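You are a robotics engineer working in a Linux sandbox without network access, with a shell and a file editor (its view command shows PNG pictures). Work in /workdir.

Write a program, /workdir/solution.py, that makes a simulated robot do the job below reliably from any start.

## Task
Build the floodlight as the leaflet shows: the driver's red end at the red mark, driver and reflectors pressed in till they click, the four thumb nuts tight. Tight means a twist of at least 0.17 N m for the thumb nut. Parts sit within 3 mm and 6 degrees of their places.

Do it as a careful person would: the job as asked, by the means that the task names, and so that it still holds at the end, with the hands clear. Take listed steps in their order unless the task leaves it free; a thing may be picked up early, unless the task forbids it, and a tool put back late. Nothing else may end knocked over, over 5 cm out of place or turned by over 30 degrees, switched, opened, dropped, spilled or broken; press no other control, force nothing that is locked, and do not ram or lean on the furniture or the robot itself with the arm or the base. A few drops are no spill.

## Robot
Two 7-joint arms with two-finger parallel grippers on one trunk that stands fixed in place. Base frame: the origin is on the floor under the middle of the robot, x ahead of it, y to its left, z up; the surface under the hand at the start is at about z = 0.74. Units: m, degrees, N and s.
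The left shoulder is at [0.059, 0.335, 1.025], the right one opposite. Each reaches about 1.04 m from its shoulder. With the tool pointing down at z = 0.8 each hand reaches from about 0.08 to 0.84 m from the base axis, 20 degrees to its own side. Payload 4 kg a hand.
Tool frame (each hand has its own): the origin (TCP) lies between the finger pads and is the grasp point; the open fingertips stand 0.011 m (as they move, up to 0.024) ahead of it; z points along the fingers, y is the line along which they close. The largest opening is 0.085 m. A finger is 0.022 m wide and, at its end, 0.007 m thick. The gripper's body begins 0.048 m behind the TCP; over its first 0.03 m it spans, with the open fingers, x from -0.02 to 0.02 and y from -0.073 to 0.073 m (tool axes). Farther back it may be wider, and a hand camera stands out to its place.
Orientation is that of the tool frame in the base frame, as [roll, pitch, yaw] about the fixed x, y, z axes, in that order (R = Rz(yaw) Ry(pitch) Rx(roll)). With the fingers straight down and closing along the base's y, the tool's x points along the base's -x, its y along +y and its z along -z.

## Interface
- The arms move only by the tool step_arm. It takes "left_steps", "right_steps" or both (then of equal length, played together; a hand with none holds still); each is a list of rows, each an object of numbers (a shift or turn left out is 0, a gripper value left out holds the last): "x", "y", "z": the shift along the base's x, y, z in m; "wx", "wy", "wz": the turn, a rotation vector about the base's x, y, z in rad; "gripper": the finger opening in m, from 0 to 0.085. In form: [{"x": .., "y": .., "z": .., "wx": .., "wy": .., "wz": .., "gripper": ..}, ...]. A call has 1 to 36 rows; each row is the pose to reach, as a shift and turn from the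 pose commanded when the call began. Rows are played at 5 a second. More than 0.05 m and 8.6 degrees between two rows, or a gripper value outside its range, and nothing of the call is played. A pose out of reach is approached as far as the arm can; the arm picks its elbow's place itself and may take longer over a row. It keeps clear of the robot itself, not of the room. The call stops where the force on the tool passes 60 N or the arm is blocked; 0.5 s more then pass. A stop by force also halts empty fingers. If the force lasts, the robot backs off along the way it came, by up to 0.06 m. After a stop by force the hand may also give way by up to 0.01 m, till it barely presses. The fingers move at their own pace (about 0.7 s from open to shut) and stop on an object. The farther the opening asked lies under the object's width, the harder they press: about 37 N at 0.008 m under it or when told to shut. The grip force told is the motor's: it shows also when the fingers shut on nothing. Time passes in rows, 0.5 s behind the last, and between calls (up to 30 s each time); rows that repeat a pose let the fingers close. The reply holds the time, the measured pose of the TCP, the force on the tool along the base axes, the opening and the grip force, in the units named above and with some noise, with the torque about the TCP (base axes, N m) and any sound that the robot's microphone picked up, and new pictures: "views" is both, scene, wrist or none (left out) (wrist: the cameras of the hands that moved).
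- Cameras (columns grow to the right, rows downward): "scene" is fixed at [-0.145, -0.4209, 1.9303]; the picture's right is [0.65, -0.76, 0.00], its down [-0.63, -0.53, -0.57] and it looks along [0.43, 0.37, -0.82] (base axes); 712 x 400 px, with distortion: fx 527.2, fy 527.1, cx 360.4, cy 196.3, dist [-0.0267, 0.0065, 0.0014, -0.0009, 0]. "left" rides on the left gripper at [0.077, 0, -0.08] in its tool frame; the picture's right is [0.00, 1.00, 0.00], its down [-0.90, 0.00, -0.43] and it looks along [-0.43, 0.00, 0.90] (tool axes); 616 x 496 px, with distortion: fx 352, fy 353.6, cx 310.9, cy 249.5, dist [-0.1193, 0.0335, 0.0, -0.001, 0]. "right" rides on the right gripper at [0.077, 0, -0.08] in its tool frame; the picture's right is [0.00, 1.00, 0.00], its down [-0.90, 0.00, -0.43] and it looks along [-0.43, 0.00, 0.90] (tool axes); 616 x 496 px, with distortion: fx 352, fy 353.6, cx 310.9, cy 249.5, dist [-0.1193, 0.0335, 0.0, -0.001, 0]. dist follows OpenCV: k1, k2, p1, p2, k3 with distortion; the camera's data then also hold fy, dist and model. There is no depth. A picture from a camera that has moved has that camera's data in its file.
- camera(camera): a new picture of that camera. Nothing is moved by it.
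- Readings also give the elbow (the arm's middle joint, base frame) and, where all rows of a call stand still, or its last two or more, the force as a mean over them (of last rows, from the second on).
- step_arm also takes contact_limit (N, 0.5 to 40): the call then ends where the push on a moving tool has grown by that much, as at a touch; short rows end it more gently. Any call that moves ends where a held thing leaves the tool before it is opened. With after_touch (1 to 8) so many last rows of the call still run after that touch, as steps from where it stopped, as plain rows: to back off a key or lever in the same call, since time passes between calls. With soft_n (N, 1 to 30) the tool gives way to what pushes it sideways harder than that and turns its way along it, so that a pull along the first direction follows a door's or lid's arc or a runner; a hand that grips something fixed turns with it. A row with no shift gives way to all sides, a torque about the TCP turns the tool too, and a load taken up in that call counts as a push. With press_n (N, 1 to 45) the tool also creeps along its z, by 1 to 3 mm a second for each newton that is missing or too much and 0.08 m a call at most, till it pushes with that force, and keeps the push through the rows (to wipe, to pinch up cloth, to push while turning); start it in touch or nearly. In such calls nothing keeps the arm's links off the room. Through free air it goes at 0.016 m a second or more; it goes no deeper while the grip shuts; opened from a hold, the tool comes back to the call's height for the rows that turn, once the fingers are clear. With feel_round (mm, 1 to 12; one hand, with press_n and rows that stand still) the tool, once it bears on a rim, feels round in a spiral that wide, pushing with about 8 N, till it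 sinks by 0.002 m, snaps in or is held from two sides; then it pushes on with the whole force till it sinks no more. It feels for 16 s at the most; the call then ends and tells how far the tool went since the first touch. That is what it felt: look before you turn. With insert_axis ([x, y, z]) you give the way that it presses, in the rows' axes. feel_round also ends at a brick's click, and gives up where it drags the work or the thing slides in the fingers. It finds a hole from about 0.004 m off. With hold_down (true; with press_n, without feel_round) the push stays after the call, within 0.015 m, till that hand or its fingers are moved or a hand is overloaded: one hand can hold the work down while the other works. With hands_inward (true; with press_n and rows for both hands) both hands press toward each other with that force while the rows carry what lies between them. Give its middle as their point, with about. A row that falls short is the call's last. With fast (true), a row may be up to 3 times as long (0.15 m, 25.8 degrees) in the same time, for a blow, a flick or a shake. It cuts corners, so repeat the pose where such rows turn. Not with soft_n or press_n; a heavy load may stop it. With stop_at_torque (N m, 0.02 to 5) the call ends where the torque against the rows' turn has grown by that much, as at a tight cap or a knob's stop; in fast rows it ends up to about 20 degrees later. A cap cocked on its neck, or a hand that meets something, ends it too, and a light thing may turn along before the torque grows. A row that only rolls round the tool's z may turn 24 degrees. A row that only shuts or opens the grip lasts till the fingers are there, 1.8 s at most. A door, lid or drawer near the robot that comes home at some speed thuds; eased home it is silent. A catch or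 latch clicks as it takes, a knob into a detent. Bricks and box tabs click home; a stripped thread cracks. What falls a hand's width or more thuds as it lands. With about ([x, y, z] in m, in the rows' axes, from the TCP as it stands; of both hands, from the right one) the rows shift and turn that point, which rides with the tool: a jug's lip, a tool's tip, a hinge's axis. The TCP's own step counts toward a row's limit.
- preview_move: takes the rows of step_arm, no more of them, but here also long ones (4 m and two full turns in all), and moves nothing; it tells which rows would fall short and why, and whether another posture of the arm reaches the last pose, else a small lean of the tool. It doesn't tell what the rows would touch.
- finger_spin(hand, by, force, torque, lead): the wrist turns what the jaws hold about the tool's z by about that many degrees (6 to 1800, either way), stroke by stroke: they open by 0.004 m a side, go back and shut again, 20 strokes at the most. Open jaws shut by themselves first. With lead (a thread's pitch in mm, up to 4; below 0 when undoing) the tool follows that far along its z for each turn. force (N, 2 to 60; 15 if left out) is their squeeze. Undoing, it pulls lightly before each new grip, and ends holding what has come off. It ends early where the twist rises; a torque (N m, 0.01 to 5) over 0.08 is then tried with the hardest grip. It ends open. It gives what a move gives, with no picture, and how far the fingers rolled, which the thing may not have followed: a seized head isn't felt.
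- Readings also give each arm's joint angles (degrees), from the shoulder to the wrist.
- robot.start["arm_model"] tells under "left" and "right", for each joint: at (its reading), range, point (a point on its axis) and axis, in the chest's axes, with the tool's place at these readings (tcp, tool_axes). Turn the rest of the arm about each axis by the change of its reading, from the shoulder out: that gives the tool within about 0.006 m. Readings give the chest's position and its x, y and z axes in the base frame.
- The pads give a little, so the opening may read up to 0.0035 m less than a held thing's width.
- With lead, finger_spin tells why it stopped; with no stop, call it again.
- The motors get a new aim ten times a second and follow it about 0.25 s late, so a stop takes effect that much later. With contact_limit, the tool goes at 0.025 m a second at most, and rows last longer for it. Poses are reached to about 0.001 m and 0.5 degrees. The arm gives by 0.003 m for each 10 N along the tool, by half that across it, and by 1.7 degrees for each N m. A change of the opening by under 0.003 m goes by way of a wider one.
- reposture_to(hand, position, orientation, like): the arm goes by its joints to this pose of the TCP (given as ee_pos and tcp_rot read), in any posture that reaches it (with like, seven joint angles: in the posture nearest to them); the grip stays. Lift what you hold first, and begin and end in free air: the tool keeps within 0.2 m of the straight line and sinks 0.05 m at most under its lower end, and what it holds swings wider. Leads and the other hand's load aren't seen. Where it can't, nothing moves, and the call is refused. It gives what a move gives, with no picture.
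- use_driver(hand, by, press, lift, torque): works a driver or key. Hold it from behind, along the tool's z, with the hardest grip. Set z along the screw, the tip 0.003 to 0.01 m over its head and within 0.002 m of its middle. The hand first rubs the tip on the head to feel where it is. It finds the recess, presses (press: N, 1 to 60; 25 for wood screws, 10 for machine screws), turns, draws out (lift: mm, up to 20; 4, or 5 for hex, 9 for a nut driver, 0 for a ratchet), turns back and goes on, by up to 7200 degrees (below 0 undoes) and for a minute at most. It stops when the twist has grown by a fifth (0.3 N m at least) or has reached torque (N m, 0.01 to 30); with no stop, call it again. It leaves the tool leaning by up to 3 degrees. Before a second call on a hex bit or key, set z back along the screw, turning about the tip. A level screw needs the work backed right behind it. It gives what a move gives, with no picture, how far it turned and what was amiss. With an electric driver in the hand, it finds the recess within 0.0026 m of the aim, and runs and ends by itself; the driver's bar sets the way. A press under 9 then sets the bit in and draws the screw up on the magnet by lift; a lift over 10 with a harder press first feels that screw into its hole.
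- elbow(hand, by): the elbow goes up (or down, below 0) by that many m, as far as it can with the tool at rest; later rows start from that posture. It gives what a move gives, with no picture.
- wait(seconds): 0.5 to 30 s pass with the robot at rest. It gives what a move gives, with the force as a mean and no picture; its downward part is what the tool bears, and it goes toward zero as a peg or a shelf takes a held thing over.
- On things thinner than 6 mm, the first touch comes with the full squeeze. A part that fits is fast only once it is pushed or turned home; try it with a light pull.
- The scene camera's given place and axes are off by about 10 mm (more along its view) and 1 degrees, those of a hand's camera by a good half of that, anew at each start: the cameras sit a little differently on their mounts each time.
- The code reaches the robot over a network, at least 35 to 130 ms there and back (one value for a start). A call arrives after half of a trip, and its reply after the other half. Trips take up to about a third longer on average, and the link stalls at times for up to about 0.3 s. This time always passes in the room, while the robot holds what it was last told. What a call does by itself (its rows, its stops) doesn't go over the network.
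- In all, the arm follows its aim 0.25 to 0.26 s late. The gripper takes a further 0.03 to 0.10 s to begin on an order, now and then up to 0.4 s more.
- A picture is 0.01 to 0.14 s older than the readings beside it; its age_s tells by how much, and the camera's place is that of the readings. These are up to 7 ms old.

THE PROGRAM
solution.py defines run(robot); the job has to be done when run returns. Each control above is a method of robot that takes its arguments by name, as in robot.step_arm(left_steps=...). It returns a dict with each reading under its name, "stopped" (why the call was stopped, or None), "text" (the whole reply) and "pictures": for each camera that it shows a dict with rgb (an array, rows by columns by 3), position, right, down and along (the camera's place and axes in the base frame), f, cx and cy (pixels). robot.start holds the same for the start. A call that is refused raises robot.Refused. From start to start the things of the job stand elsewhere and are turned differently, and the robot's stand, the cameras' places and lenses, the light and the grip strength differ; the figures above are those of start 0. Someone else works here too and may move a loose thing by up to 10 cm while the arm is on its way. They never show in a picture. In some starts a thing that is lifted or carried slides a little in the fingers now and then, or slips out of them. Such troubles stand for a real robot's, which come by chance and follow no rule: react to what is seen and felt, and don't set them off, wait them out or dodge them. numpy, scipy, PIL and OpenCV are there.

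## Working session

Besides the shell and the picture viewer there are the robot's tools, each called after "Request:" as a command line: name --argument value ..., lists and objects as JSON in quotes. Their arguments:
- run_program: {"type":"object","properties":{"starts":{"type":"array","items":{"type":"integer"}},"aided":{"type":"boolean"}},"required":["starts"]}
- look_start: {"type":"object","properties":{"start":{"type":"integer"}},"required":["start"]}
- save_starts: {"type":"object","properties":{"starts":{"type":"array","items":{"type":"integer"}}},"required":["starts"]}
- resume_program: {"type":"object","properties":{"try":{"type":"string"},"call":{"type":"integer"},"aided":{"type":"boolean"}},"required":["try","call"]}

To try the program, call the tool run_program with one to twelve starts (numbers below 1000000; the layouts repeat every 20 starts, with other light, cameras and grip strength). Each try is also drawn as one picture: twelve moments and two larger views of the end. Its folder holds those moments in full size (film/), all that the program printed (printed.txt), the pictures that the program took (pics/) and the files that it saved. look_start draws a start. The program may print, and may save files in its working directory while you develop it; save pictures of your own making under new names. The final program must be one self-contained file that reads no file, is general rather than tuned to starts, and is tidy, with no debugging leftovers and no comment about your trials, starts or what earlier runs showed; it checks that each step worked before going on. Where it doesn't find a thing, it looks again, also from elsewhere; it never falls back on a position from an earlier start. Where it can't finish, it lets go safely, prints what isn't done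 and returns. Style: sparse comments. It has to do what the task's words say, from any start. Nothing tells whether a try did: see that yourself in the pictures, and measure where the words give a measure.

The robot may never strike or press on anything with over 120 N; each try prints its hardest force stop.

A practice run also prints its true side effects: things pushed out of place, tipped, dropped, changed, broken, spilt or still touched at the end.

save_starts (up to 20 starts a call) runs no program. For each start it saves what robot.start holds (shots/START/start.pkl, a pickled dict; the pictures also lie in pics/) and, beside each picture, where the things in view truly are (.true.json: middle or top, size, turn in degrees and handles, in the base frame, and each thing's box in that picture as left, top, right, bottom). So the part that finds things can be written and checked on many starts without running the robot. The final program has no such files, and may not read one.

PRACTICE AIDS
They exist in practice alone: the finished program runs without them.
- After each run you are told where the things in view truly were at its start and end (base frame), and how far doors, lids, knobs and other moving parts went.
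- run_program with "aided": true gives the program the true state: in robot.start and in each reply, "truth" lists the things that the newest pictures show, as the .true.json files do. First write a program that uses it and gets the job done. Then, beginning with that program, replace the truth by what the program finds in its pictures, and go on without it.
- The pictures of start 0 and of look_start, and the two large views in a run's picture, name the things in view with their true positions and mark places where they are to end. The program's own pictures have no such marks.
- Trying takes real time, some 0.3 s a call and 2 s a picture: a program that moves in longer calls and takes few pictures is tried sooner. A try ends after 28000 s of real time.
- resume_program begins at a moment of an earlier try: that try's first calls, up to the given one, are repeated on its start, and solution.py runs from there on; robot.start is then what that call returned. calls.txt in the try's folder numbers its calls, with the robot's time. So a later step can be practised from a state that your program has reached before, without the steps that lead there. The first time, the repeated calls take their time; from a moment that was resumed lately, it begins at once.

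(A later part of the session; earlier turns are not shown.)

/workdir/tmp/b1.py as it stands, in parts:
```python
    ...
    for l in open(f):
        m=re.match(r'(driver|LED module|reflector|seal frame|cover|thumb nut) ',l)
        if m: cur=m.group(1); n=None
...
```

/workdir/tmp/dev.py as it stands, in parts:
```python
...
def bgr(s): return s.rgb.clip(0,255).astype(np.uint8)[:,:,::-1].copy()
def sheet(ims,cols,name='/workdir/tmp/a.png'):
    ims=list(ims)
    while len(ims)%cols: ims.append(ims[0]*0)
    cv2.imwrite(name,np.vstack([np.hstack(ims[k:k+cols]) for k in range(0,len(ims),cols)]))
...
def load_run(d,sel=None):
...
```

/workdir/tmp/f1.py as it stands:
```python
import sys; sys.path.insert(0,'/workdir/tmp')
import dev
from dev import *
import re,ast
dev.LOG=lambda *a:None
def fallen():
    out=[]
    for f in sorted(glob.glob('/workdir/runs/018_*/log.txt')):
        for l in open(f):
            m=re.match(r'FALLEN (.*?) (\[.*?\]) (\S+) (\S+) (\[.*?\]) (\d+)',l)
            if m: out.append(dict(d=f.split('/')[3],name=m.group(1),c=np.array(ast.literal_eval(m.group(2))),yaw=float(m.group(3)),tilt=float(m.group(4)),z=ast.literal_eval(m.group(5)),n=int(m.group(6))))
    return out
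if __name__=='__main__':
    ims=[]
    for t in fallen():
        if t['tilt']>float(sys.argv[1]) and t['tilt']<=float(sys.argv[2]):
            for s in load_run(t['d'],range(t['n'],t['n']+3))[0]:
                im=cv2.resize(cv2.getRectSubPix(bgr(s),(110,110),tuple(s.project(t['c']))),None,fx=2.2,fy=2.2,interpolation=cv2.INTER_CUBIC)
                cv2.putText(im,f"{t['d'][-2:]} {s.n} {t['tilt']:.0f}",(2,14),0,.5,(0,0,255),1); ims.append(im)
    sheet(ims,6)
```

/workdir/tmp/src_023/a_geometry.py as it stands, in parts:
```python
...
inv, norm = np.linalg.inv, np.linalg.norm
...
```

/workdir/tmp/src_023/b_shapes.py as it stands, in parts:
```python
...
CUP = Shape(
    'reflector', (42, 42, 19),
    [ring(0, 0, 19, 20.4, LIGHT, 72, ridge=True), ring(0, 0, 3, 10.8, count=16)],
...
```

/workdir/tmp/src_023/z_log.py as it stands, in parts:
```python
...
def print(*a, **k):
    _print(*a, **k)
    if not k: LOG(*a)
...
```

View /workdir/tmp/a.png

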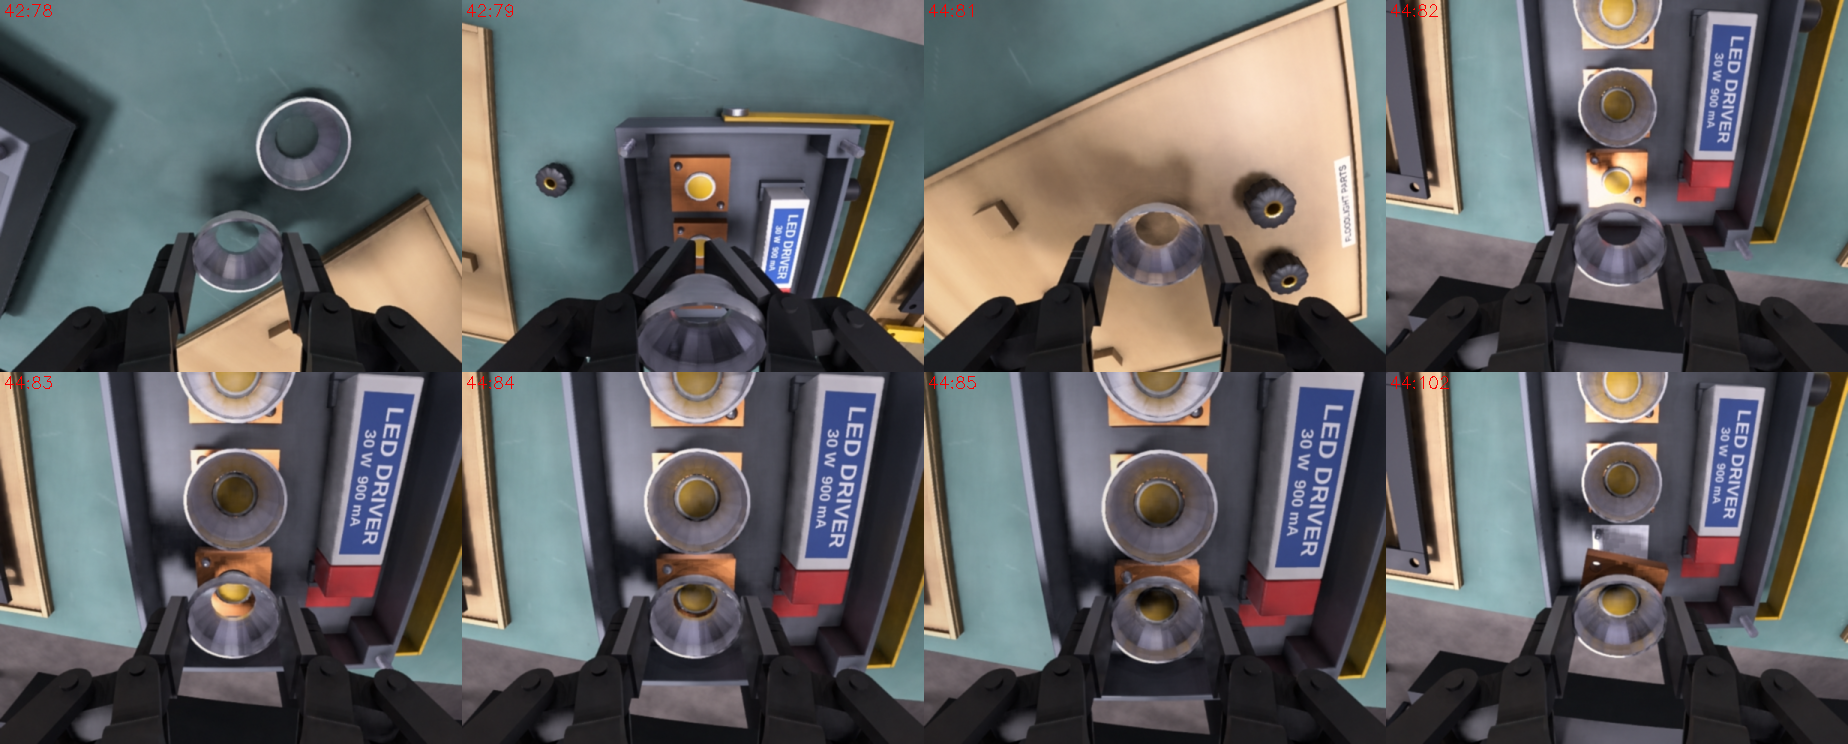

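```bash
cd /workdir && grep -E "^32[0-9] " runs/023_start44/calls_full.txt | grep -o -E "^[0-9]+|heard.*" | tr '\n' ' '; cat > tmp/h1.py <<'E'
from f1 import *
def seqs(pat):
    for f in sorted(glob.glob(f'/workdir/runs/{pat}/log.txt')):
        d=f.split('/')[3]; cur=None; seq=[]
        for l in open(f):
            m=re.match(r'(driver|LED module|reflector|seal frame|cover|thumb nut) ',l)
            if m:
                if seq: yield d,cur,seq
                cur=m.group(1); seq=[]
            m=re.match(r'  held (\d+) (\S+) \[(.*?)\]',l)
            if m: seq.append((int(m.group(1)),float(m.group(2)),np.array(m.group(3).split(),float)))
        if seq: yield d,cur,seq
if __name__=='__main__':
  ims=[]; n=0
  for d,name,seq in seqs('02[123]_*'):
    if name!='reflector': continue
    n+=1
    for k in range(1,len(seq)):
        if (abs(seq[k][2][4])>25 or norm(seq[k][2][:3])>1.5) and not (d.endswith('44') and seq[k][0]>90):
            S=load_run(d,[seq[k-1][0],seq[k][0]])[0]; print(d,k,seq[k])
            c=[cv2.resize(bgr(s)[255:405,230:390],None,fx=1.3,fy=1.3,interpolation=cv2.INTER_CUBIC) for s in S]
            g=[cv2.cvtColor(x,cv2.COLOR_BGR2GRAY) for x in c]; c.append(np.dstack([g[0],g[0],g[1]])); cv2.putText(c[0],f'{d[-2:]}:{seq[k][0]} k{k}',(2,14),0,.5,(0,0,255),1); ims+=c
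  print(n); sheet(ims,9)
E
cd tmp; python3 h1.py
```

```text
320 321 heard: snap', "stopped in row 12 (left hand): the force on the tool changed by as much as was asked; the commanded pose now lies on the row's line, as far along as the tool got"] 322 324 325 326 327 328 329 021_start22 1 (63, 0.88, array([-1.4, -0.2,  5.3, -2.3,  6.7,  0. ]))
021_start23 1 (87, 0.68, array([-1.4, -0.1,  2.1,  0.1,  4.7,  0. ]))
021_start30 1 (72, 0.77, array([ -2.5,   0. ,   4.2,   9.9, -39.9,  -0. ]))
021_start30 4 (75, 0.8, array([ -0.7,   0.1,   1.9,   1.3, -96.9,   2.8]))
022_start35 1 (87, 0.73, array([-1.2, -0.2,  2.6, 25.9,  0.2,  0. ]))
022_start37 3 (91, 0.75, array([-1.7, -0. ,  2.3,  2.3, 10.6, -0. ]))
022_start37 4 (92, 0.77, array([ -3.2,   0.4,   2.6,   4. , -53.6,   0. ]))
022_start37 5 (93, 0.71, array([  0.6,  -0.3,   0.1,  -4.5, -39.7,  -0. ]))
022_start38 1 (72, 0.69, array([-2. ,  0.1,  3.5, -2. , 21.1, -0. ]))
022_start41 1 (73, 0.79, array([-2.4, -1.1,  3. , -2.5, 47. , -0. ]))
022_start47 4 (66, 0.66, array([ 5. ,  0.6, -2.9,  4.9,  5.7, -0. ]))
022_start47 4 (75, 0.8, array([ -2.2,   0.2,   0.4,   6.9, 149.5,   0. ]))
022_start47 5 (76, 0.78, array([   2.9,    0.1,   -0.9,    2.7, -123. ,    3.2]))
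022_start47 4 (85, 0.72, array([ 1. ,  0.1,  0.9, -0.4, 29.1,  0. ]))
022_start48 3 (99, 0.8, array([  3.1,  -0.1, -11.5,  15.5, 121.6,  -2.9]))
022_start48 5 (101, 0.79, array([  -3.4,    1.1,    8.5,    3.6, -112.1,    5. ]))
023_start42 1 (79, 0.37, array([  15.7,    0.3,   -1.9,    0.7, -244.5,    0.4]))
023_start44 2 (83, 0.84, array([  2.3,  -0. ,  -1.2,   0.4, -67.2,  -0.5]))
023_start44 4 (85, 0.79, array([  -1.5,   -0.1,    3.2,   -0.8, -124.6,    0. ]))
023_start49 1 (88, 0.69, array([-1. , -0.5,  2.2, -0.6, 18.8,  0. ]))
023_start51 3 (66, 0.73, array([-2.5,  0.2,  3. , -2. , 31.3, -0. ]))
023_start51 3 (85, 0.71, array([ 1.5,  0.5, -1.3,  6.8, -9.4, -0. ]))
023_start51 4 (86, 0.78, array([-1.6, -0.3,  2. ,  6.3,  4.5, -0. ]))
99
```

View /workdir/tmp/a.png

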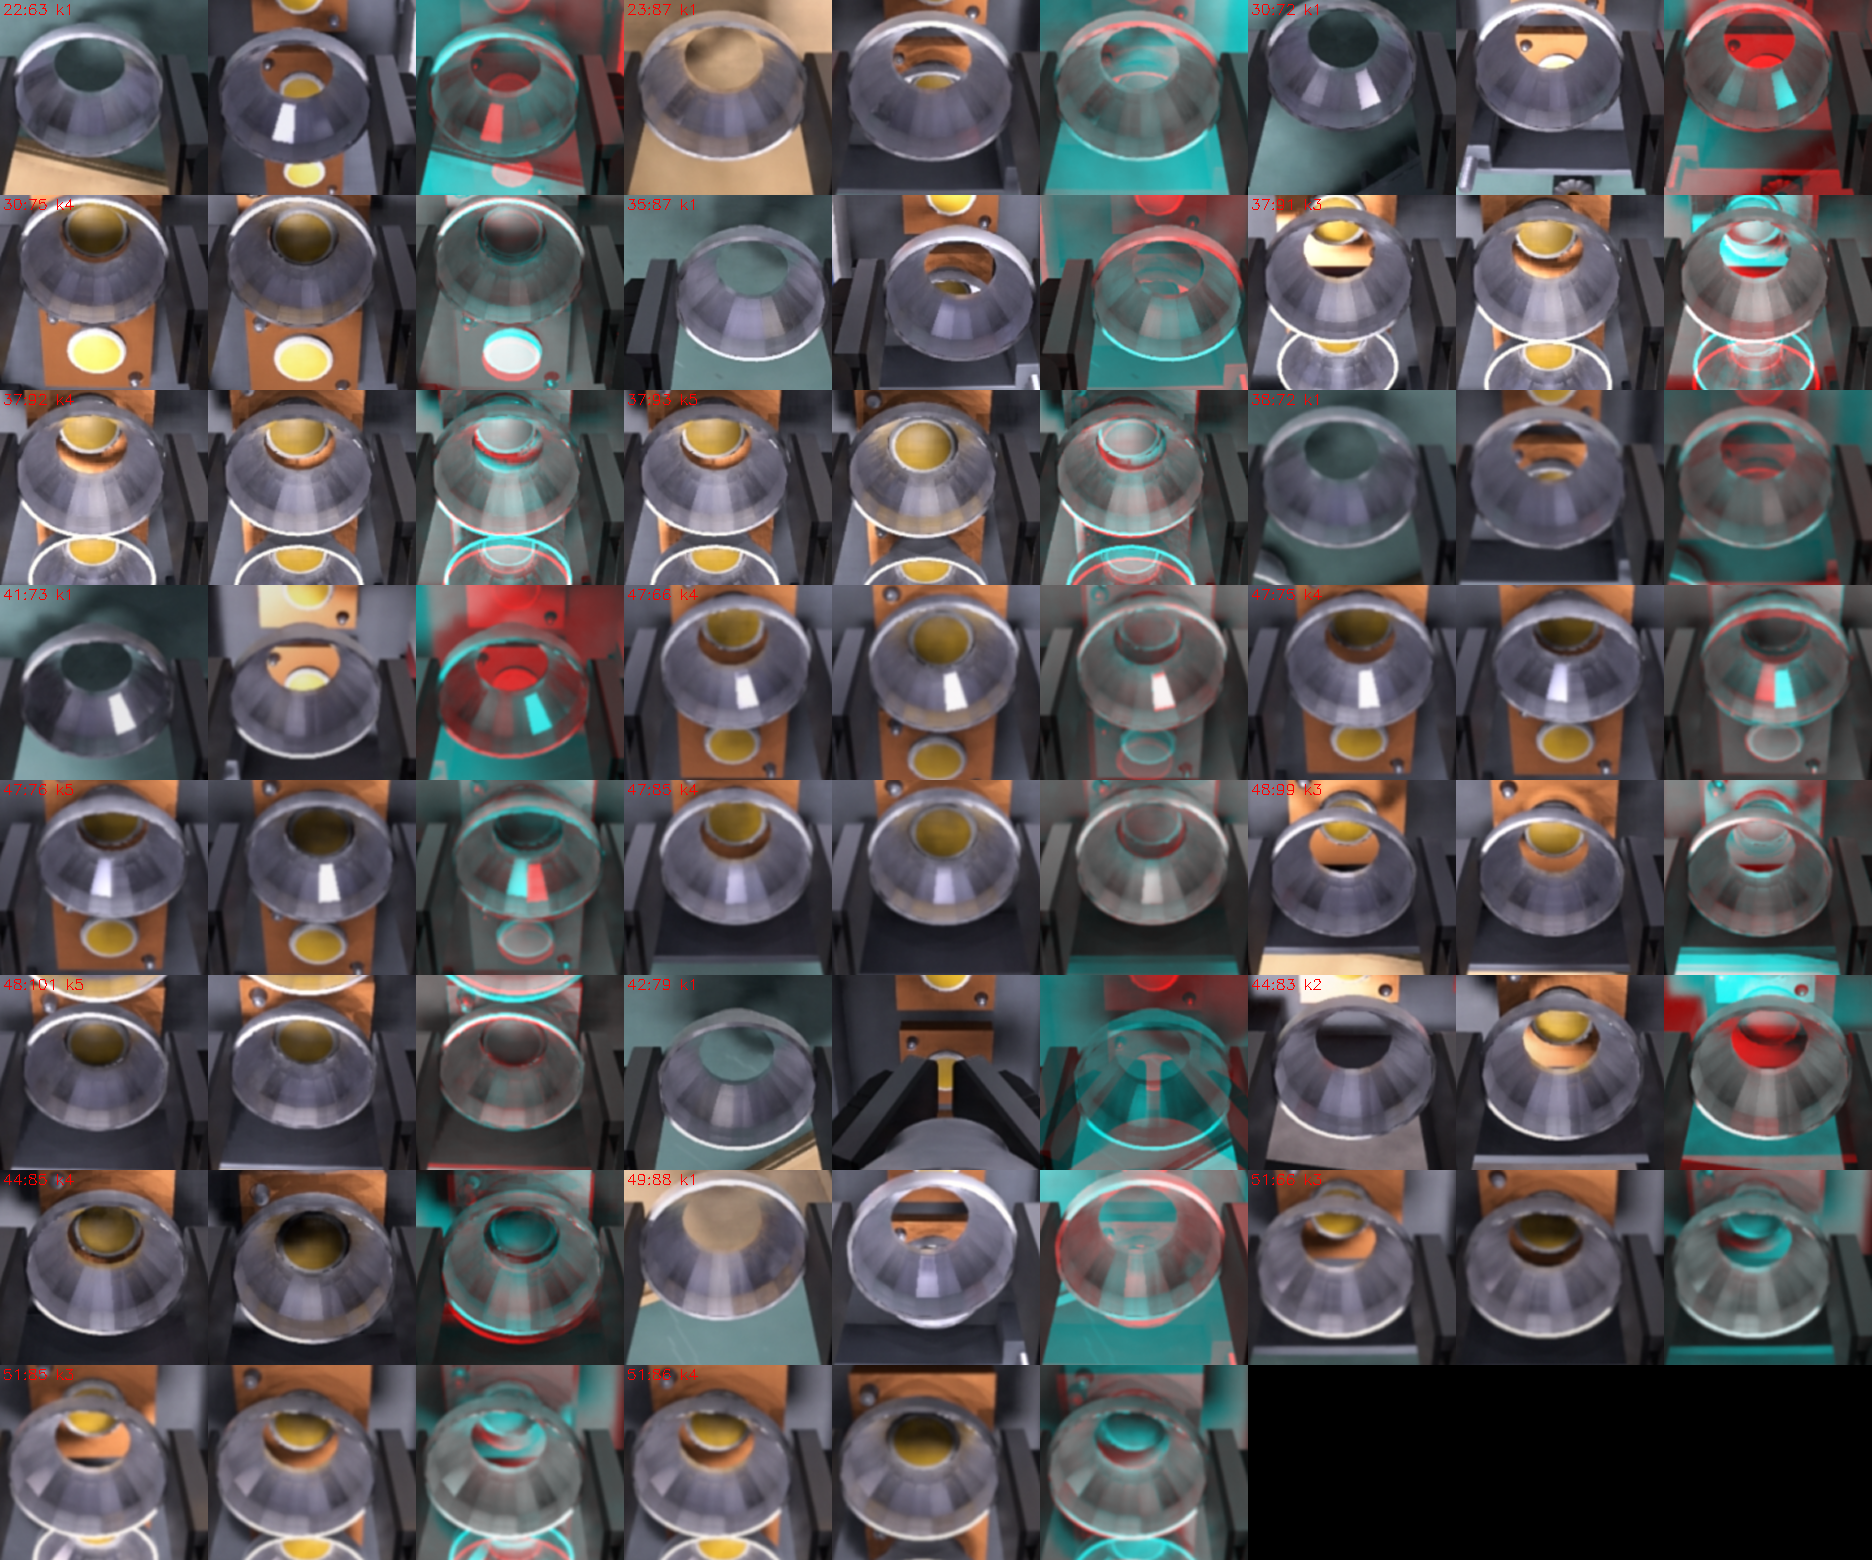

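```bash
cd /workdir; wc -l src/*.py; cat build.sh; cat src/g_job.py
```

```text
   80 src/a_geometry.py
  183 src/b_shapes.py
  219 src/c_vision.py
  231 src/d_search.py
  188 src/e_arm.py
  102 src/f_bench.py
  640 src/g_job.py
   73 src/z_log.py
 1716 total
#!/bin/bash
# build.sh [statefile [extra.py]]: dev build with logging; "final": clean build
cd /workdir
if [ "$1" = final ]; then cat src/[a-y]_*.py | grep -v -E '^\s*LOG\(' > solution.py
else cat src/[a-z]_*.py > solution.py
  if [ -n "$1" ]; then echo "_STATE = '$(cat $1)'" >> solution.py; echo "_BASE = $(basename $1 | tr -dc 0-9)" >> solution.py; fi
  if [ -n "$2" ]; then cat $2 >> solution.py; fi
fi
python3 -m py_compile solution.py
# ---------------------------------------------------------------- the job

class Step:
    """One picture of the leaflet: the part, its seats in the housing and how it is held.

    width: what the fingers close on. tips: the fingertips' height over the part's underside.
    spare: the room beside each open finger. entry: how far over its seat the part meets its guides.
    """

    def __init__(self, shape, seats, width, tips, spare, entry, holds=((0, 0, 0),), ways=(0, 180)):
        self.shape, self.ways, self.clicks = shape, ways, shape in (DRIVER, CUP)
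        self.width, self.entry, self.opening = width * MM, entry * MM, (width + 2 * spare) * MM
        self.hover = shape.edges[:, 2].max() - tips * MM + 0.004
        self.waist = np.array([0, 0, (tips * MM + shape.size[2]) / 2])
        self.seats = [at(*np.array(seat) * MM) for seat in seats]
        self.holds = [at(x * MM, y * MM, tips * MM + fingertip(self.width), yaw) @ DOWN for x, y, yaw in holds]


STEPS = [
    Step(DRIVER, [(0, CRADLE_Y, FLOOR + 0.3)], 26, 7, 4, 11, ((0, 0, 0), (0, 0, 180)), ways=(0,)),
    Step(MODULE, [(x, y, FLOOR + 0.3) for x, y in PADS], 40, 1.5, 4, 11),
    Step(CUP, [(x, y, FLOOR + 8.3) for x, y in PADS], 42, 11.5, 4, 4),
    Step(SEAL, [(0, 0, RIM)], 18, -2, 5, 18, ((0, 61, 0), (0, 61, 180))),
    Step(COVER, [(0, 0, RIM + 5)], 14, 22, 8, 13),
    Step(NUT, [(x, y, RIM + 11) for x, y in STUDS], 25, 4, 4, 8, ways=range(0, 360, 30))]
APPROACH = 0.036
TIGHT, RUN_UP_TORQUE, FINAL_TORQUE = 0.17, 0.22, 0.3  # N m


def raised(T, height):
    return at(z=height) @ T


def leaned(tool, degrees):
    """The tool pose turned about the line along which the fingers close; above 0 the camera rises."""
    return tool @ pose(rotvec=(0, np.radians(degrees), 0))


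def best_lean(in_hand):
    """The hand's lean at which a held part can be set down best, and how far from upright that leaves it."""
    for up, cost in (((0, 0, 1), 0), ((1, 0, 0), 2), ((-1, 0, 0), 2), ((0, 1, 0), 3.5), ((0, -1, 0), 3.5), ((0, 0, -1), 6)):
        x, y, z = in_hand[:3, :3] @ up
        lean = np.degrees(np.arctan2(x, -z))
        if abs(y) < 0.6 and -42 < lean < 62:
            return lean, cost
    return 0, 8


class Bench:
    """What is known of the things, and how the arms get about among them."""

    def __init__(self, robot):
        self.robot = robot
        self.left, self.right = self.arms = [Arm(robot, 'left'), Arm(robot, 'right')]
        self.arm = self.housing = self.ground = self.held = self.in_hand = None
        self.loose, self.built, self.failed_grips = [], [], []
        self.origins = {}  # where the large parts lay, to put them back there
        self.uneven = []  # the modules' pedestals and the board with rails
        self.blemishes = []  # oddments that were there from the beginning

    def things(self):
        return [self.housing, *self.loose]

    # ---- looking

    def overview(self, attempt):
        """Shots of the whole bench, from other places with each attempt."""
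        shift, turn = ((0, 0), (0.07, -35), (-0.07, 35))[attempt % 3]
        shots = []
        for arm in sorted(self.arms, key=lambda a: a is not self.arm):
            self.use(arm)
            arm.move(raised(arm.pose, max(0, TABLE + 0.3 - arm.pose[2, 3])), OPEN)
            for x, y in ((0.35, 0.2), (0.35, 0), (0.35, -0.2), (0.55, -0.2), (0.55, 0), (0.55, 0.2)):
                view = at(x, 0.07 + arm.sign * (0.23 + y + shift), TABLE + 0.33, arm.sign * (90 + turn)) @ DOWN
                arm.swing(arm.drawn_in(view, 0.025))
                shots.append(arm.shoot())
        return shots

    def survey(self):
        for arm in self.arms:
            arm.move(raised(arm.pose, max(0, TABLE + 0.32 - arm.pose[2, 3])), OPEN)
        shots = []
        for attempt in range(3):
            shots += self.overview(attempt)
            groups = [find(shots, HOUSING, 1), find(shots, MODULE, 3)]
            if all(groups):
                break
        else:
            raise Trouble('the housing or the LED modules are not to be seen')
        self.housing = groups[0][0]
        self.take_stock(shots)
        for arm in (self.right, self.left):
            own = [s for s in shots if s.arm is arm]
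            for anchors in sorted(groups, key=lambda group: abs(group[0].pose[1, 3] - arm.shoulder[1])):
                own += self.circle(arm, np.r_[np.mean([t.pose[:2, 3] for t in anchors], 0), TABLE + 0.025])
                if calibrate(arm, own, anchors):
                    break
            else:
                raise Trouble(f'the {arm.side} camera could not be calibrated')
        self.take_stock(shots)
        self.blemishes = self.ground.oddments
        self.uneven = [copy.copy(t) for t in self.loose if t.shape is MODULE]
        self.uneven += [b for b in self.ground.boards if all(beside(b, t.middle) > 0 for t in self.uneven)]

    def circle(self, arm, middle):
        """Shots of a place from all sides."""
        self.use(arm)
        shots = []
        for wind, lean, distance in ((15, 15, 0.22), (100, -20, 0.22), (190, 0, 0.2), (280, 12, 0.22), (130, 0, 0.17)):
            shots += self.shoot_from(arm.viewpoint(middle, distance + d, wind + w, lean * k)
                                     for k in (1, 0) for d in (0, 0.04) for w in (0, 30, -15))
        return shots

    def shoot_from(self, views):
        """A shot from the first of the views that the hand can safely take, if there is one."""
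        for view in views:
            if self.arm.margin(view) > 0.012 and self.clearance(view, self.arm.gap) > 0.012:
                self.travel(view)
                return [self.arm.shoot()]
        return []

    def lacking(self, step):
        return len(step.seats) - sum(t.shape is step.shape for t in self.loose + self.built)

    def credible(self, thing):
        """Whether a small part can really lie there: print on a label or on the leaflet may look like one."""
        cell = self.ground.under(thing.middle)
        borne = thing.foot < TABLE + 0.025 or any(t.shape.large and beside(t, thing.middle) < 0.04 for t in self.things())
        return borne and self.ground.top[cell] and self.ground.to_strange[0][cell] > 0

    def take_stock(self, shots):
        self.loose = []
        for step in STEPS:
            if step.shape.large and self.lacking(step):
                self.loose += find(shots, step.shape, 1, self.things())
        self.ground = Ground(shots, self.things())
        for step in STEPS:
            if not step.shape.large and self.lacking(step):
                self.loose += find(shots, step.shape, self.lacking(step), self.things() + self.built, credible=self.credible)
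        self.ground.note_oddments(shots, self.things())
        LOG('stock', [(t.shape.name[:3], *(t.pose[:3, 3] * 1000).round().astype(int).tolist()) for t in self.things()], len(self.ground.boards))

    def look_again(self, step, attempt):
        shots, before = self.overview(attempt), self.housing.pose
        seen = find(shots, self.housing.shape, 1, near=before, radius=0.13)
        if seen and apart(seen[0].pose, before) > 0.002:
            self.housing.pose = at(*seen[0].pose[:2, 3], before[2, 3], yaw_of(before) + wrap(yaw_of(seen[0].pose) - yaw_of(before), 180))
        if not self.track_housing(shots):
            raise Trouble('the housing is not to be seen')
        self.take_stock(shots)
        if not step.shape.large:
            self.seek_fallen(step, shots)

    def suspect_places(self, step):
        """Where a fallen part may lie, likeliest first; each place is a list of points."""
        oddments = sorted(self.ground.oddments, key=lambda p: norm(p - self.housing.middle))
        new = [[p] for p in oddments if all(norm(p - old) > 0.012 for old in self.blemishes)]
        grid = np.array(list(itertools.product((-0.055, 0, 0.055), (-0.03, 0.03), [0])))
        floors = [self.housing.pose @ at(z=step.seats[0][2, 3])] + [t.pose for t in self.loose if t.shape.large]
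        return new[:2] + [apply(floors[0], grid)] + new[2:5] + [apply(T, grid) for T in floors[1:]] + [[p] for p in oddments[:3]]

    def seek_fallen(self, step, shots):
        """Looks closely at doubtful parts, and at suspect places while a part of this step is missing."""
        doubtful = [t for t in self.loose if t.shape is step.shape
                    and likeness(best_views(shots, t, self.things()), t, [t.pose], self.things()) < 0.9]
        LOG('  doubtful', [t.pose[:3, 3] * 1000 for t in doubtful], 'oddments', np.reshape(self.ground.oddments, (-1, 3))[:, :2].round(2).tolist())
        self.loose = [t for t in self.loose if t not in doubtful]
        visited, vague = [], [(0, None)]
        for centres in [[np.r_[t.middle[:2], max(t.foot, TABLE)]] for t in doubtful] + self.suspect_places(step):
            if self.lacking(step) and (len(centres) > 1 or all(norm(centres[0] - p) > 0.02 for p in visited)):
                visited.append(centres[0])
                score, thing = self.examine(step.shape, centres)
                if score > 0.82:
                    self.loose.append(thing)
                else:
                    vague.append((score, thing))
        score, thing = max(vague, key=lambda result: result[0])
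        if self.lacking(step) and score > 0.7:
            self.loose.append(thing)

    def examine(self, shape, centres):
        """Looks at a place from all sides for a part in any pose; gives the best (likeness, thing)."""
        middle = np.mean(centres, 0) + (0, 0, 0.01)
        shots = self.circle(min(self.arms, key=lambda arm: norm(arm.shoulder - middle)), middle)
        results = [result for centre in centres for result in find_fallen(shots, shape, centre, self.things() + self.built)]
        score, thing = max((r for r in results if self.credible(r[1])), key=lambda result: result[0], default=(0, None))
        LOG('  examined', middle * 1000, [s.n for s in shots], round(score, 2), thing and (round(tilt_of(thing.pose)), thing.middle * 1000, TRUE(shots[-1], thing)))
        return score, thing

    def track_housing(self, shots, hints=()):
        """Updates where the housing stands; tells whether the shots showed it."""
        before, freedom, reaches = self.housing.pose, (2, 2, 0.15, 0.03, 0.03, 1), (2, 1.5, 1, 0.7)
        share, points = best_fit(shots, self.housing, [before, *hints], freedom, reaches, self.things())
        if share < 0.55:
            guesses = [at(x, y) @ before for x, y in itertools.product((0, -0.003, 0.003), repeat=2)]
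            share, points = best_fit(shots, self.housing, guesses, freedom, reaches, self.things())
        LOG('  housing', round(share, 2), points, twist(inv(before) @ self.housing.pose) * 1000)
        matched = share > 0.4 and points > 50
        if not matched:
            self.housing.pose = before
        for thing in self.built:
            thing.pose = self.housing.pose @ thing.seat
        return matched

    def track_held(self, shot):
        """Updates how the held part sits in the fingers."""
        share, self.held.pose = fit_in_fingers(shot, self.held.shape, self.in_hand)
        LOG('  held', shot.n, round(share, 2), twist(inv(shot.tool @ self.in_hand) @ self.held.pose) * 1000, TRUE(shot, self.held))
        if share < 0.4:
            raise Trouble(f'the {self.held.shape.name} is not seen in the fingers')
        self.in_hand = inv(shot.tool) @ self.held.pose
        if tilt_of(DOWN @ self.in_hand) > 11:
            raise Trouble(f'the {self.held.shape.name} has turned in the fingers')

    def sits(self, thing, seat, height=2.2 * MM):
        off = inv(self.housing.pose @ seat) @ thing.pose
        turn = wrap(yaw_of(off), 360 / thing.shape.turns) if thing.shape.turns else 0
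        return (norm(off[:2, 3]) < 2.5 * MM and -0.004 < off[2, 3] < height and abs(turn) < 5
                and tilt_of(off) < min(6, 0.2 / thing.shape.radius))

    # ---- moving

    def use(self, arm):
        """Makes this the working arm, with the other out of the way."""
        self.arm = self.left if arm is self.right else self.right
        if apart(self.arm.pose, self.arm.rest) > 0.02:
            self.travel(self.arm.rest)
            if abs(self.arm.joints[2]) > 40:
                self.arm.swing(self.arm.rest)
        self.arm = arm

    def clearance(self, tool, gap, ignore=()):
        points = apply(tool, hand_points(gap))
        if self.held:
            points = np.vstack([points, apply(tool @ self.in_hand, hull_points(self.held.shape))])
        nearest = [distance_to(t, points).min() for t in self.things() if t is not self.held and t not in ignore]
        return min(nearest + [self.ground.clearance(points)])

    def aloft(self, tool):
        """The tool pose lifted, if need be, till the hand and its load clear the work."""
        points = [*hand_points(0), *(apply(self.in_hand, hull_points(self.held.shape)) if self.held else ())]
        top = max(apply(t.pose, t.shape.bulk)[..., 2].max(initial=0) for t in self.things() if t is not self.held)
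        return raised(tool, max(0, top + 0.014 - apply(tool, points)[:, 2].min()))

    def travel(self, goal, gripper=None):
        """Rises clear, then goes to the goal by a way with enough room."""
        arm = self.arm
        if self.ground is None:
            return arm.move(goal, gripper)
        start, end = self.aloft(arm.pose), self.aloft(goal)
        best = None
        for shift in (None, at(-0.08), at(-0.15, 0, 0.04), at(-0.1, 0, 0.12)):
            detour = [] if shift is None else [shift @ T for T in (start, end) if arm.margin(shift @ T) > 0.03]
            poses = arm.path([start, *detour, end, goal], 0.03)
            room = min(min(self.clearance(T, arm.gap, self.things()), arm.margin(T) + 0.01)
                       for T in poses if T[2, 3] > min(start[2, 3], end[2, 3]) - MM)
            if best is None or room > best[0] + 0.003:
                best = room, poses
            if room > 0.015:
                break
        LOG('  tight way', round(best[0], 3)) if best[0] < 0.008 else None
        arm.follow(best[1], gripper)

    # ---- choosing

    def strain(self, arm, tool, gap, ignore):
        """How awkward a working pose is; infinite if out of reach."""
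        margin = min(arm.margin(tool), arm.margin(raised(tool, 0.08)))
        if margin < 0.006:
            return np.inf
        room, wind = self.clearance(tool, gap, ignore), arm.wind(tool)
< truncated lines 291-374 >
... > 7 and not step.shape.large else ()
            other_cost, *grip = min(other_grips, key=lambda option: option[0], default=[np.inf])
            if other_cost + 5 < cost:
                LOG('  turning', grip[0].side, round(other_cost, 2), 'lean', round(tilt_of(grip[1] @ DOWN)), best_lean(inv(grip[1]) @ grip[2]), 'waist', apply(inv(grip[1]) @ grip[2], step.waist) * 1000, 'room', round(self.clearance(grip[1], step.opening, [thing]), 3))
                things = [self.lay_ready(step, seat, thing, *grip)]
            elif cost < np.inf:
                self.grasp(step, thing, thing.pose @ hold, step.hover)
                if bound_for is seat:
                    return
                self.set_aside(step, seat)
                things = [thing]
            else:
                raise Trouble(f'the {step.shape.name} is out of reach')
        raise Trouble(f'the {step.shape.name} could not be laid ready')

    def plan_grip(self, step, seat, thing):
        cost, _, _, turn, hold = self.choose(step, seat, [thing], [self.arm])
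        if cost == np.inf:
            raise Trouble(f'the {self.arm.side} hand does not reach the {thing.shape.name}')
        thing.pose = thing.pose @ at(yaw=turn)
        LOG('  grasp cost', round(cost, 2), 'wind', round(self.arm.wind(thing.pose @ hold)), 'room', round(self.clearance(thing.pose @ hold, step.opening, [thing]), 3))
        return hold

    def look_closely(self, step, thing, hold):
        """Measures the thing from above its grip and from beside that."""
        over = raised(self.aloft(level(thing.pose) @ hold), 0.25 * thing.shape.radius)
        self.travel(over, step.opening + 0.004)
        shots = [self.arm.shoot()]
        shots += self.shoot_from(raised(over, 0.02) @ at(x, y) for x, y in ((-0.06, 0), (0, 0.06), (0, -0.06), (0.04, 0)))
        others = [t for t in self.things() + self.built if t is not thing]
        guesses = [thing.pose] + [T for seen in find(shots[-1:], thing.shape, 1, others, thing.pose) for T in leanings(seen.pose, 12)]
        share, points = best_fit(shots, thing, guesses, (4, 4, 4, 8, 8, 4), (2, 1.5, 1, 1, 0.7), others)
        if thing.shape.large:
            share, points = polish(shots, thing, others)
        LOG('  seen', round(share, 2), points, thing.pose[:3, 3] * 1000, round(yaw_of(thing.pose), 1), 'tilt', round(tilt_of(thing.pose), 1), TRUE(shots[-1], thing))
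        if share < 0.5 or points < 30:
            raise Trouble(f'the {thing.shape.name} is no longer where it was')
        if tilt_of(thing.pose) < 0.06 / thing.shape.radius:
            thing.pose = level(thing.pose)

    def grasp(self, step, thing, goal, hover):
        arm, before = self.arm, goal @ at(z=-hover)
        self.travel(self.aloft(goal @ at(z=-APPROACH)), step.opening)
        if arm.play(arm.path([goal @ at(z=-APPROACH), before], 0.008), contact_limit=7):
            self.failed_grips.append(goal)
            raise Trouble(f'the hand met something over the {thing.shape.name}')
        arm.settle(before, 0.6 * MM)
        seen = Thing(thing.shape, None)
        share, _ = best_fit([arm.shoot()], seen, [thing.pose], (2, 2, 2, 2, 2, 1), (2, 1.5, 1, 0.7))
        LOG('  before', round(share, 2), twist(inv(thing.pose) @ seen.pose) * 1000)
        if share < 0.35 or apart(seen.pose, thing.pose) > 0.0035:
            raise Trouble(f'the {thing.shape.name} is no longer between the fingers')
        self.failed_grips.append(goal)
        if arm.feel(goal, 5, 2 * MM):
            if norm(arm.pose[:3, 3] - goal[:3, 3]) > 0.003:
                raise Trouble(f'the fingers met something beside the {thing.shape.name}')
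            goal = arm.pose @ at(z=-MM - fingertip(step.width) + fingertip(step.opening))
        arm.settle(goal, 0.4 * MM)
        if thing.shape.large:
            self.origins.setdefault(thing.shape, thing.pose)
        self.held, self.in_hand = thing, inv(arm.pose) @ thing.pose
        arm.grip(step.width - 0.012)
        LOG('  gap', arm.gap, arm.squeeze, arm.force)
        if not -0.005 < arm.gap - step.width < 0.003:
            self.held = None
            raise Trouble(f'the fingers did not close on the {thing.shape.name}')
        self.failed_grips.pop()

    def lay_ready(self, step, seat, thing, arm, tool, where):
        """Takes a part into the open; a quarter turn is a grip leaning one way, let go leaning the other."""
        thing.pose = where
        self.use(arm)
        self.grasp(step, thing, tool, APPROACH)
        self.set_aside(step, seat)
        self.loose.remove(thing)
        score, thing = self.examine(step.shape, [np.r_[thing.middle[:2], TABLE + 0.003]])
        if score < 0.7:
            raise Trouble(f'the {step.shape.name} is not where it was set down')
        self.loose.append(thing)
        return thing

    def set_aside(self, step, seat):
        if not self.lift(0.02):
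            raise Trouble(f'the {step.shape.name} does not come free')
        self.set_down(step, seat)

    def lift(self, height):
        """Draws the held part up with a light pull; tells whether it came."""
        return not self.arm.feel(self.arm.pose @ at(z=-height), 7, 1.5 * MM)

    def set_down(self, step, seat):
        """Puts the held part on the nearest free spot from which a hand can take it to the seat."""
        arm, thing = self.arm, self.held
        spots = self.ground.free_spots(thing.shape.radius, [t for t in self.things() + self.uneven if t is not thing])
        options = [(3, self.origins[thing.shape])] if thing.shape in self.origins else []
        lean, _ = best_lean(self.in_hand)
        for spot in sorted(spots, key=lambda p: norm(p - arm.pose[:3, 3])):
            if arm.margin(at(*spot) @ step.holds[0]) < 0.02:
                continue
            for wind in (120, 60, 180, 240) if thing.shape.turns or abs(lean) > 20 else (120,):
                there = Thing(thing.shape, leaned(arm.facing(*spot, wind), lean) @ self.in_hand)
                there.pose = at(*(spot - there.middle)[:2], TABLE + 0.006 - there.foot) @ there.pose
                cost = self.strain(arm, there.pose @ inv(self.in_hand), step.opening, ())
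                later = Thing(thing.shape, at(*spot[:2], TABLE + 0.006, yaw_of(there.pose)))
                options.append((cost + self.choose(step, seat, [later], self.arms)[0], there.pose))
            if min(cost for cost, _ in options) < 1.5 or sum(cost < np.inf for cost, _ in options) > 40:
                break
        cost, thing.pose = min(options, key=lambda option: option[0], default=(np.inf, thing.pose))
        if cost == np.inf:
            raise Trouble(f'there is no free spot for the {thing.shape.name}')
        goal = thing.pose @ inv(self.in_hand)
        LOG('  set down', round(cost, 2), thing.pose[:3, 3] * 1000)
        self.travel(self.aloft(goal))
        if not arm.feel(raised(goal, 0.025), 5, 0.008) and not arm.feel(raised(goal, -0.02), 4, 2 * MM):
            raise Trouble(f'the {thing.shape.name} did not reach the table')
        thing.pose = arm.pose @ self.in_hand
        self.let_go()

    def let_go(self):
        arm = self.arm
        if arm.holding:
            arm.grip(arm.gap + 0.009)
        self.held = None
        arm.move(arm.pose @ at(z=-0.02), step=0.006)
        arm.move(self.aloft(raised(arm.pose, 0.04)), step=0.015)

    # ---- fitting

    def line_up(self, step, seat, aside):
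        """Brings the held part just over its seat and lowers it till it touches."""
        arm = self.arm
        self.track_held(arm.shoot())
        self.travel(self.aloft(raised(self.housing.pose @ seat @ inv(self.in_hand), 0.05)))
        for height in (0.012, 0.003, 0.003):
            shot = arm.shoot()
            self.track_held(shot)
            if not self.track_housing([shot]) and height > 0.01:
                raise Trouble('the housing is no longer where it was')
            goal = self.housing.pose @ seat @ inv(self.in_hand) @ at(aside)
            arm.settle(raised(goal, step.entry + height), 0.08 * height)
        arm.feel(raised(goal, -0.002), 4)

    def press_home(self, step, seat, clicks):
        """Presses the held part in, feeling round if it catches; tells whether it went home."""
        arm, force = self.arm, 13 if step.clicks else 5
        for more, options in ((0, {}), (5, {'feel_round': 3})):
            arm.press(force + more, **options)
            shot = arm.shoot()
            self.track_held(shot)
            dragged = self.held.pose @ inv(seat)
            self.track_housing([shot], [at(*dragged[:2, 3], self.housing.pose[2, 3], yaw_of(dragged))] if options else [])
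            LOG('  pressed', more, twist(inv(self.housing.pose @ seat) @ self.held.pose) * 1000, arm.force, arm.clicks - clicks)
            home = arm.clicks > clicks if step.clicks else self.sits(self.held, seat, 0.003)
            if home:
                break
        arm.press(1)
        return home

    def start_thread(self):
        """Turns the held nut a little on its stud; a light pull tells whether the thread took."""
        self.arm.press(3)
        self.arm.turn(30, 4, press_n=3)
        self.arm.press(1)
        took = self.arm.feel(raised(self.arm.pose, 0.006), 4, 0.5 * MM)
        LOG('  thread', took)
        return took

    def tighten(self, step, seat):
        """Runs the held nut down its stud, then gives it a firm last turn."""
        arm, nut, self.held = self.arm, self.held, None
        reached = 0
        for _ in range(9):
            turned = arm.spin(1800, RUN_UP_TORQUE)
            shot = arm.shoot()
            self.track_housing([shot])
            home = self.housing.pose @ seat
            home = home @ at(yaw=yaw_of(arm.pose) - yaw_of(home))
            share, _ = best_fit([shot], nut, [raised(home, h * MM) for h in (0, 3, 6)], (0.5, 2, 3, 1, 1, 1), (2, 1.5, 1, 0.7))
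            LOG('  spun', turned, round(share, 2), twist(inv(home) @ nut.pose) * 1000, twist(inv(home @ step.holds[0]) @ arm.pose) * 1000, TRUE(shot, nut))
            if share < 0.4:
                raise Trouble('the thumb nut is not on its stud')
            arm.settle(raised(home @ step.holds[0], MM), 0.3 * MM)
            if turned is not None:
                if turned < 6 and reached >= TIGHT:
                    return
                reached = arm.turn_firmly(FINAL_TORQUE)
                if reached >= RUN_UP_TORQUE:
                    return
        raise Trouble('the thumb nut does not get tight')

    def install(self, step, seat, things):
        self.fetch(step, seat, things)
        thing, clicks = self.held, self.arm.clicks
        for aside in (0, -2.5 * MM, 2.5 * MM, None) if step.shape is NUT else (0, 0, 0, None):
            if not self.lift(0.02):
                if self.sits(thing, seat, step.entry + 0.003):
                    break
                raise Trouble(f'the {thing.shape.name} does not come free')
            if aside is None:
                raise Trouble(f'the {thing.shape.name} does not go into its seat')
            way = seat @ at(yaw=self.place_option(self.arm, step, seat, inv(self.in_hand))[1])
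            self.line_up(step, way, aside)
            if self.start_thread() if step.shape is NUT else self.press_home(step, way, clicks):
                break
        if step.shape is NUT:
            self.tighten(step, seat)
        self.let_go()
        return thing

    def inspect(self, thing, seat):
        """Looks whether the part that was just let go sits where it should."""
        shots, here = [self.arm.shoot()], self.arm.pose
        for x, y in ((-0.05, 0), (0, 0.05), (0, -0.05), (None, None)):
            self.track_housing(shots)
            share, points = best_fit(shots, thing, [self.housing.pose @ seat], (2, 2, 2, 2, 2, 2), (2, 1.5, 1, 0.7), self.things())
            LOG('  seated', round(share, 2), points, twist(inv(self.housing.pose @ seat) @ thing.pose) * 1000, TRUE(shots[-1], thing))
            if share > 0.55 and points > 25 and self.sits(thing, seat):
                return
            if x is not None:
                shots += self.shoot_from([raised(here, 0.02) @ at(x, y)])
        raise Trouble(f'the {thing.shape.name} is not seen in its seat')

    def free_hand(self, step, seat):
        """After a mishap: sets down what the hand still holds and takes it clear."""
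        self.arm.wait()
        if self.held and self.arm.holding and self.lift(0.025):
            return self.set_down(step, seat)
        self.let_go()

    def fit(self, step, seat):
        """Builds one part in; after each mishap it looks the bench over and starts afresh."""
        installed = False
        for attempt in range(8):
            try:
                if attempt:
                    self.free_hand(step, seat)
                    self.look_again(step, attempt - 1)
                things = [t for t in self.loose if t.shape is step.shape]
                if not things:
                    raise Trouble(f'no {step.shape.name} is to be seen')
                thing = next((t for t in things if installed and self.sits(t, seat)), None)
                if not thing:
                    installed = False
                    thing, installed = self.install(step, seat, things), True
                    self.inspect(thing, seat)
                break
            except (Trouble, self.robot.Refused) as trouble:
                print(f'Looking again: {trouble}.')
        else:
            raise Trouble(f'the {step.shape.name} could not be fitted')
        thing.seat = level(inv(self.housing.pose) @ thing.pose)
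        thing.seat[2, 3] = seat[2, 3]
        self.loose.remove(thing)
        self.built.append(thing)
        self.housing.shape = joined(self.housing.shape, thing.shape, thing.seat)

    def open_seats(self):
        return [(step, seat) for step in STEPS for seat in step.seats
                if not any(t.shape is step.shape and apart(t.seat, seat) < 0.01 for t in self.built)]

    def build(self):
        self.survey()
        for step, seat in self.open_seats():
            if step.shape is CUP:
                module = min((t for t in self.built if t.shape is MODULE), key=lambda t: apart(t.seat, seat))
                seat = at(*module.seat[:2, 3], seat[2, 3])
            self.fit(step, seat)

    def withdraw(self):
        """Lowers what is still held onto whatever is under it and takes the hand away."""
        if self.held:
            self.arm.feel(raised(self.arm.pose, TABLE - self.arm.pose[2, 3]), 3, 2 * MM)
        if self.arm and self.ground:
            self.let_go()
            self.travel(self.arm.rest, OPEN)


def run(robot):
    builder = Builder(robot)
    for stage in (builder.build, builder.withdraw):
        try:
            stage()
        except (Trouble, robot.Refused) as trouble:
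            print(f'Stopped: {trouble}.')
    missing = [step.shape.name for step, _ in builder.open_seats()]
    print('Not done: ' + ', '.join(missing) + '.' if missing else 'The floodlight is built.')
```

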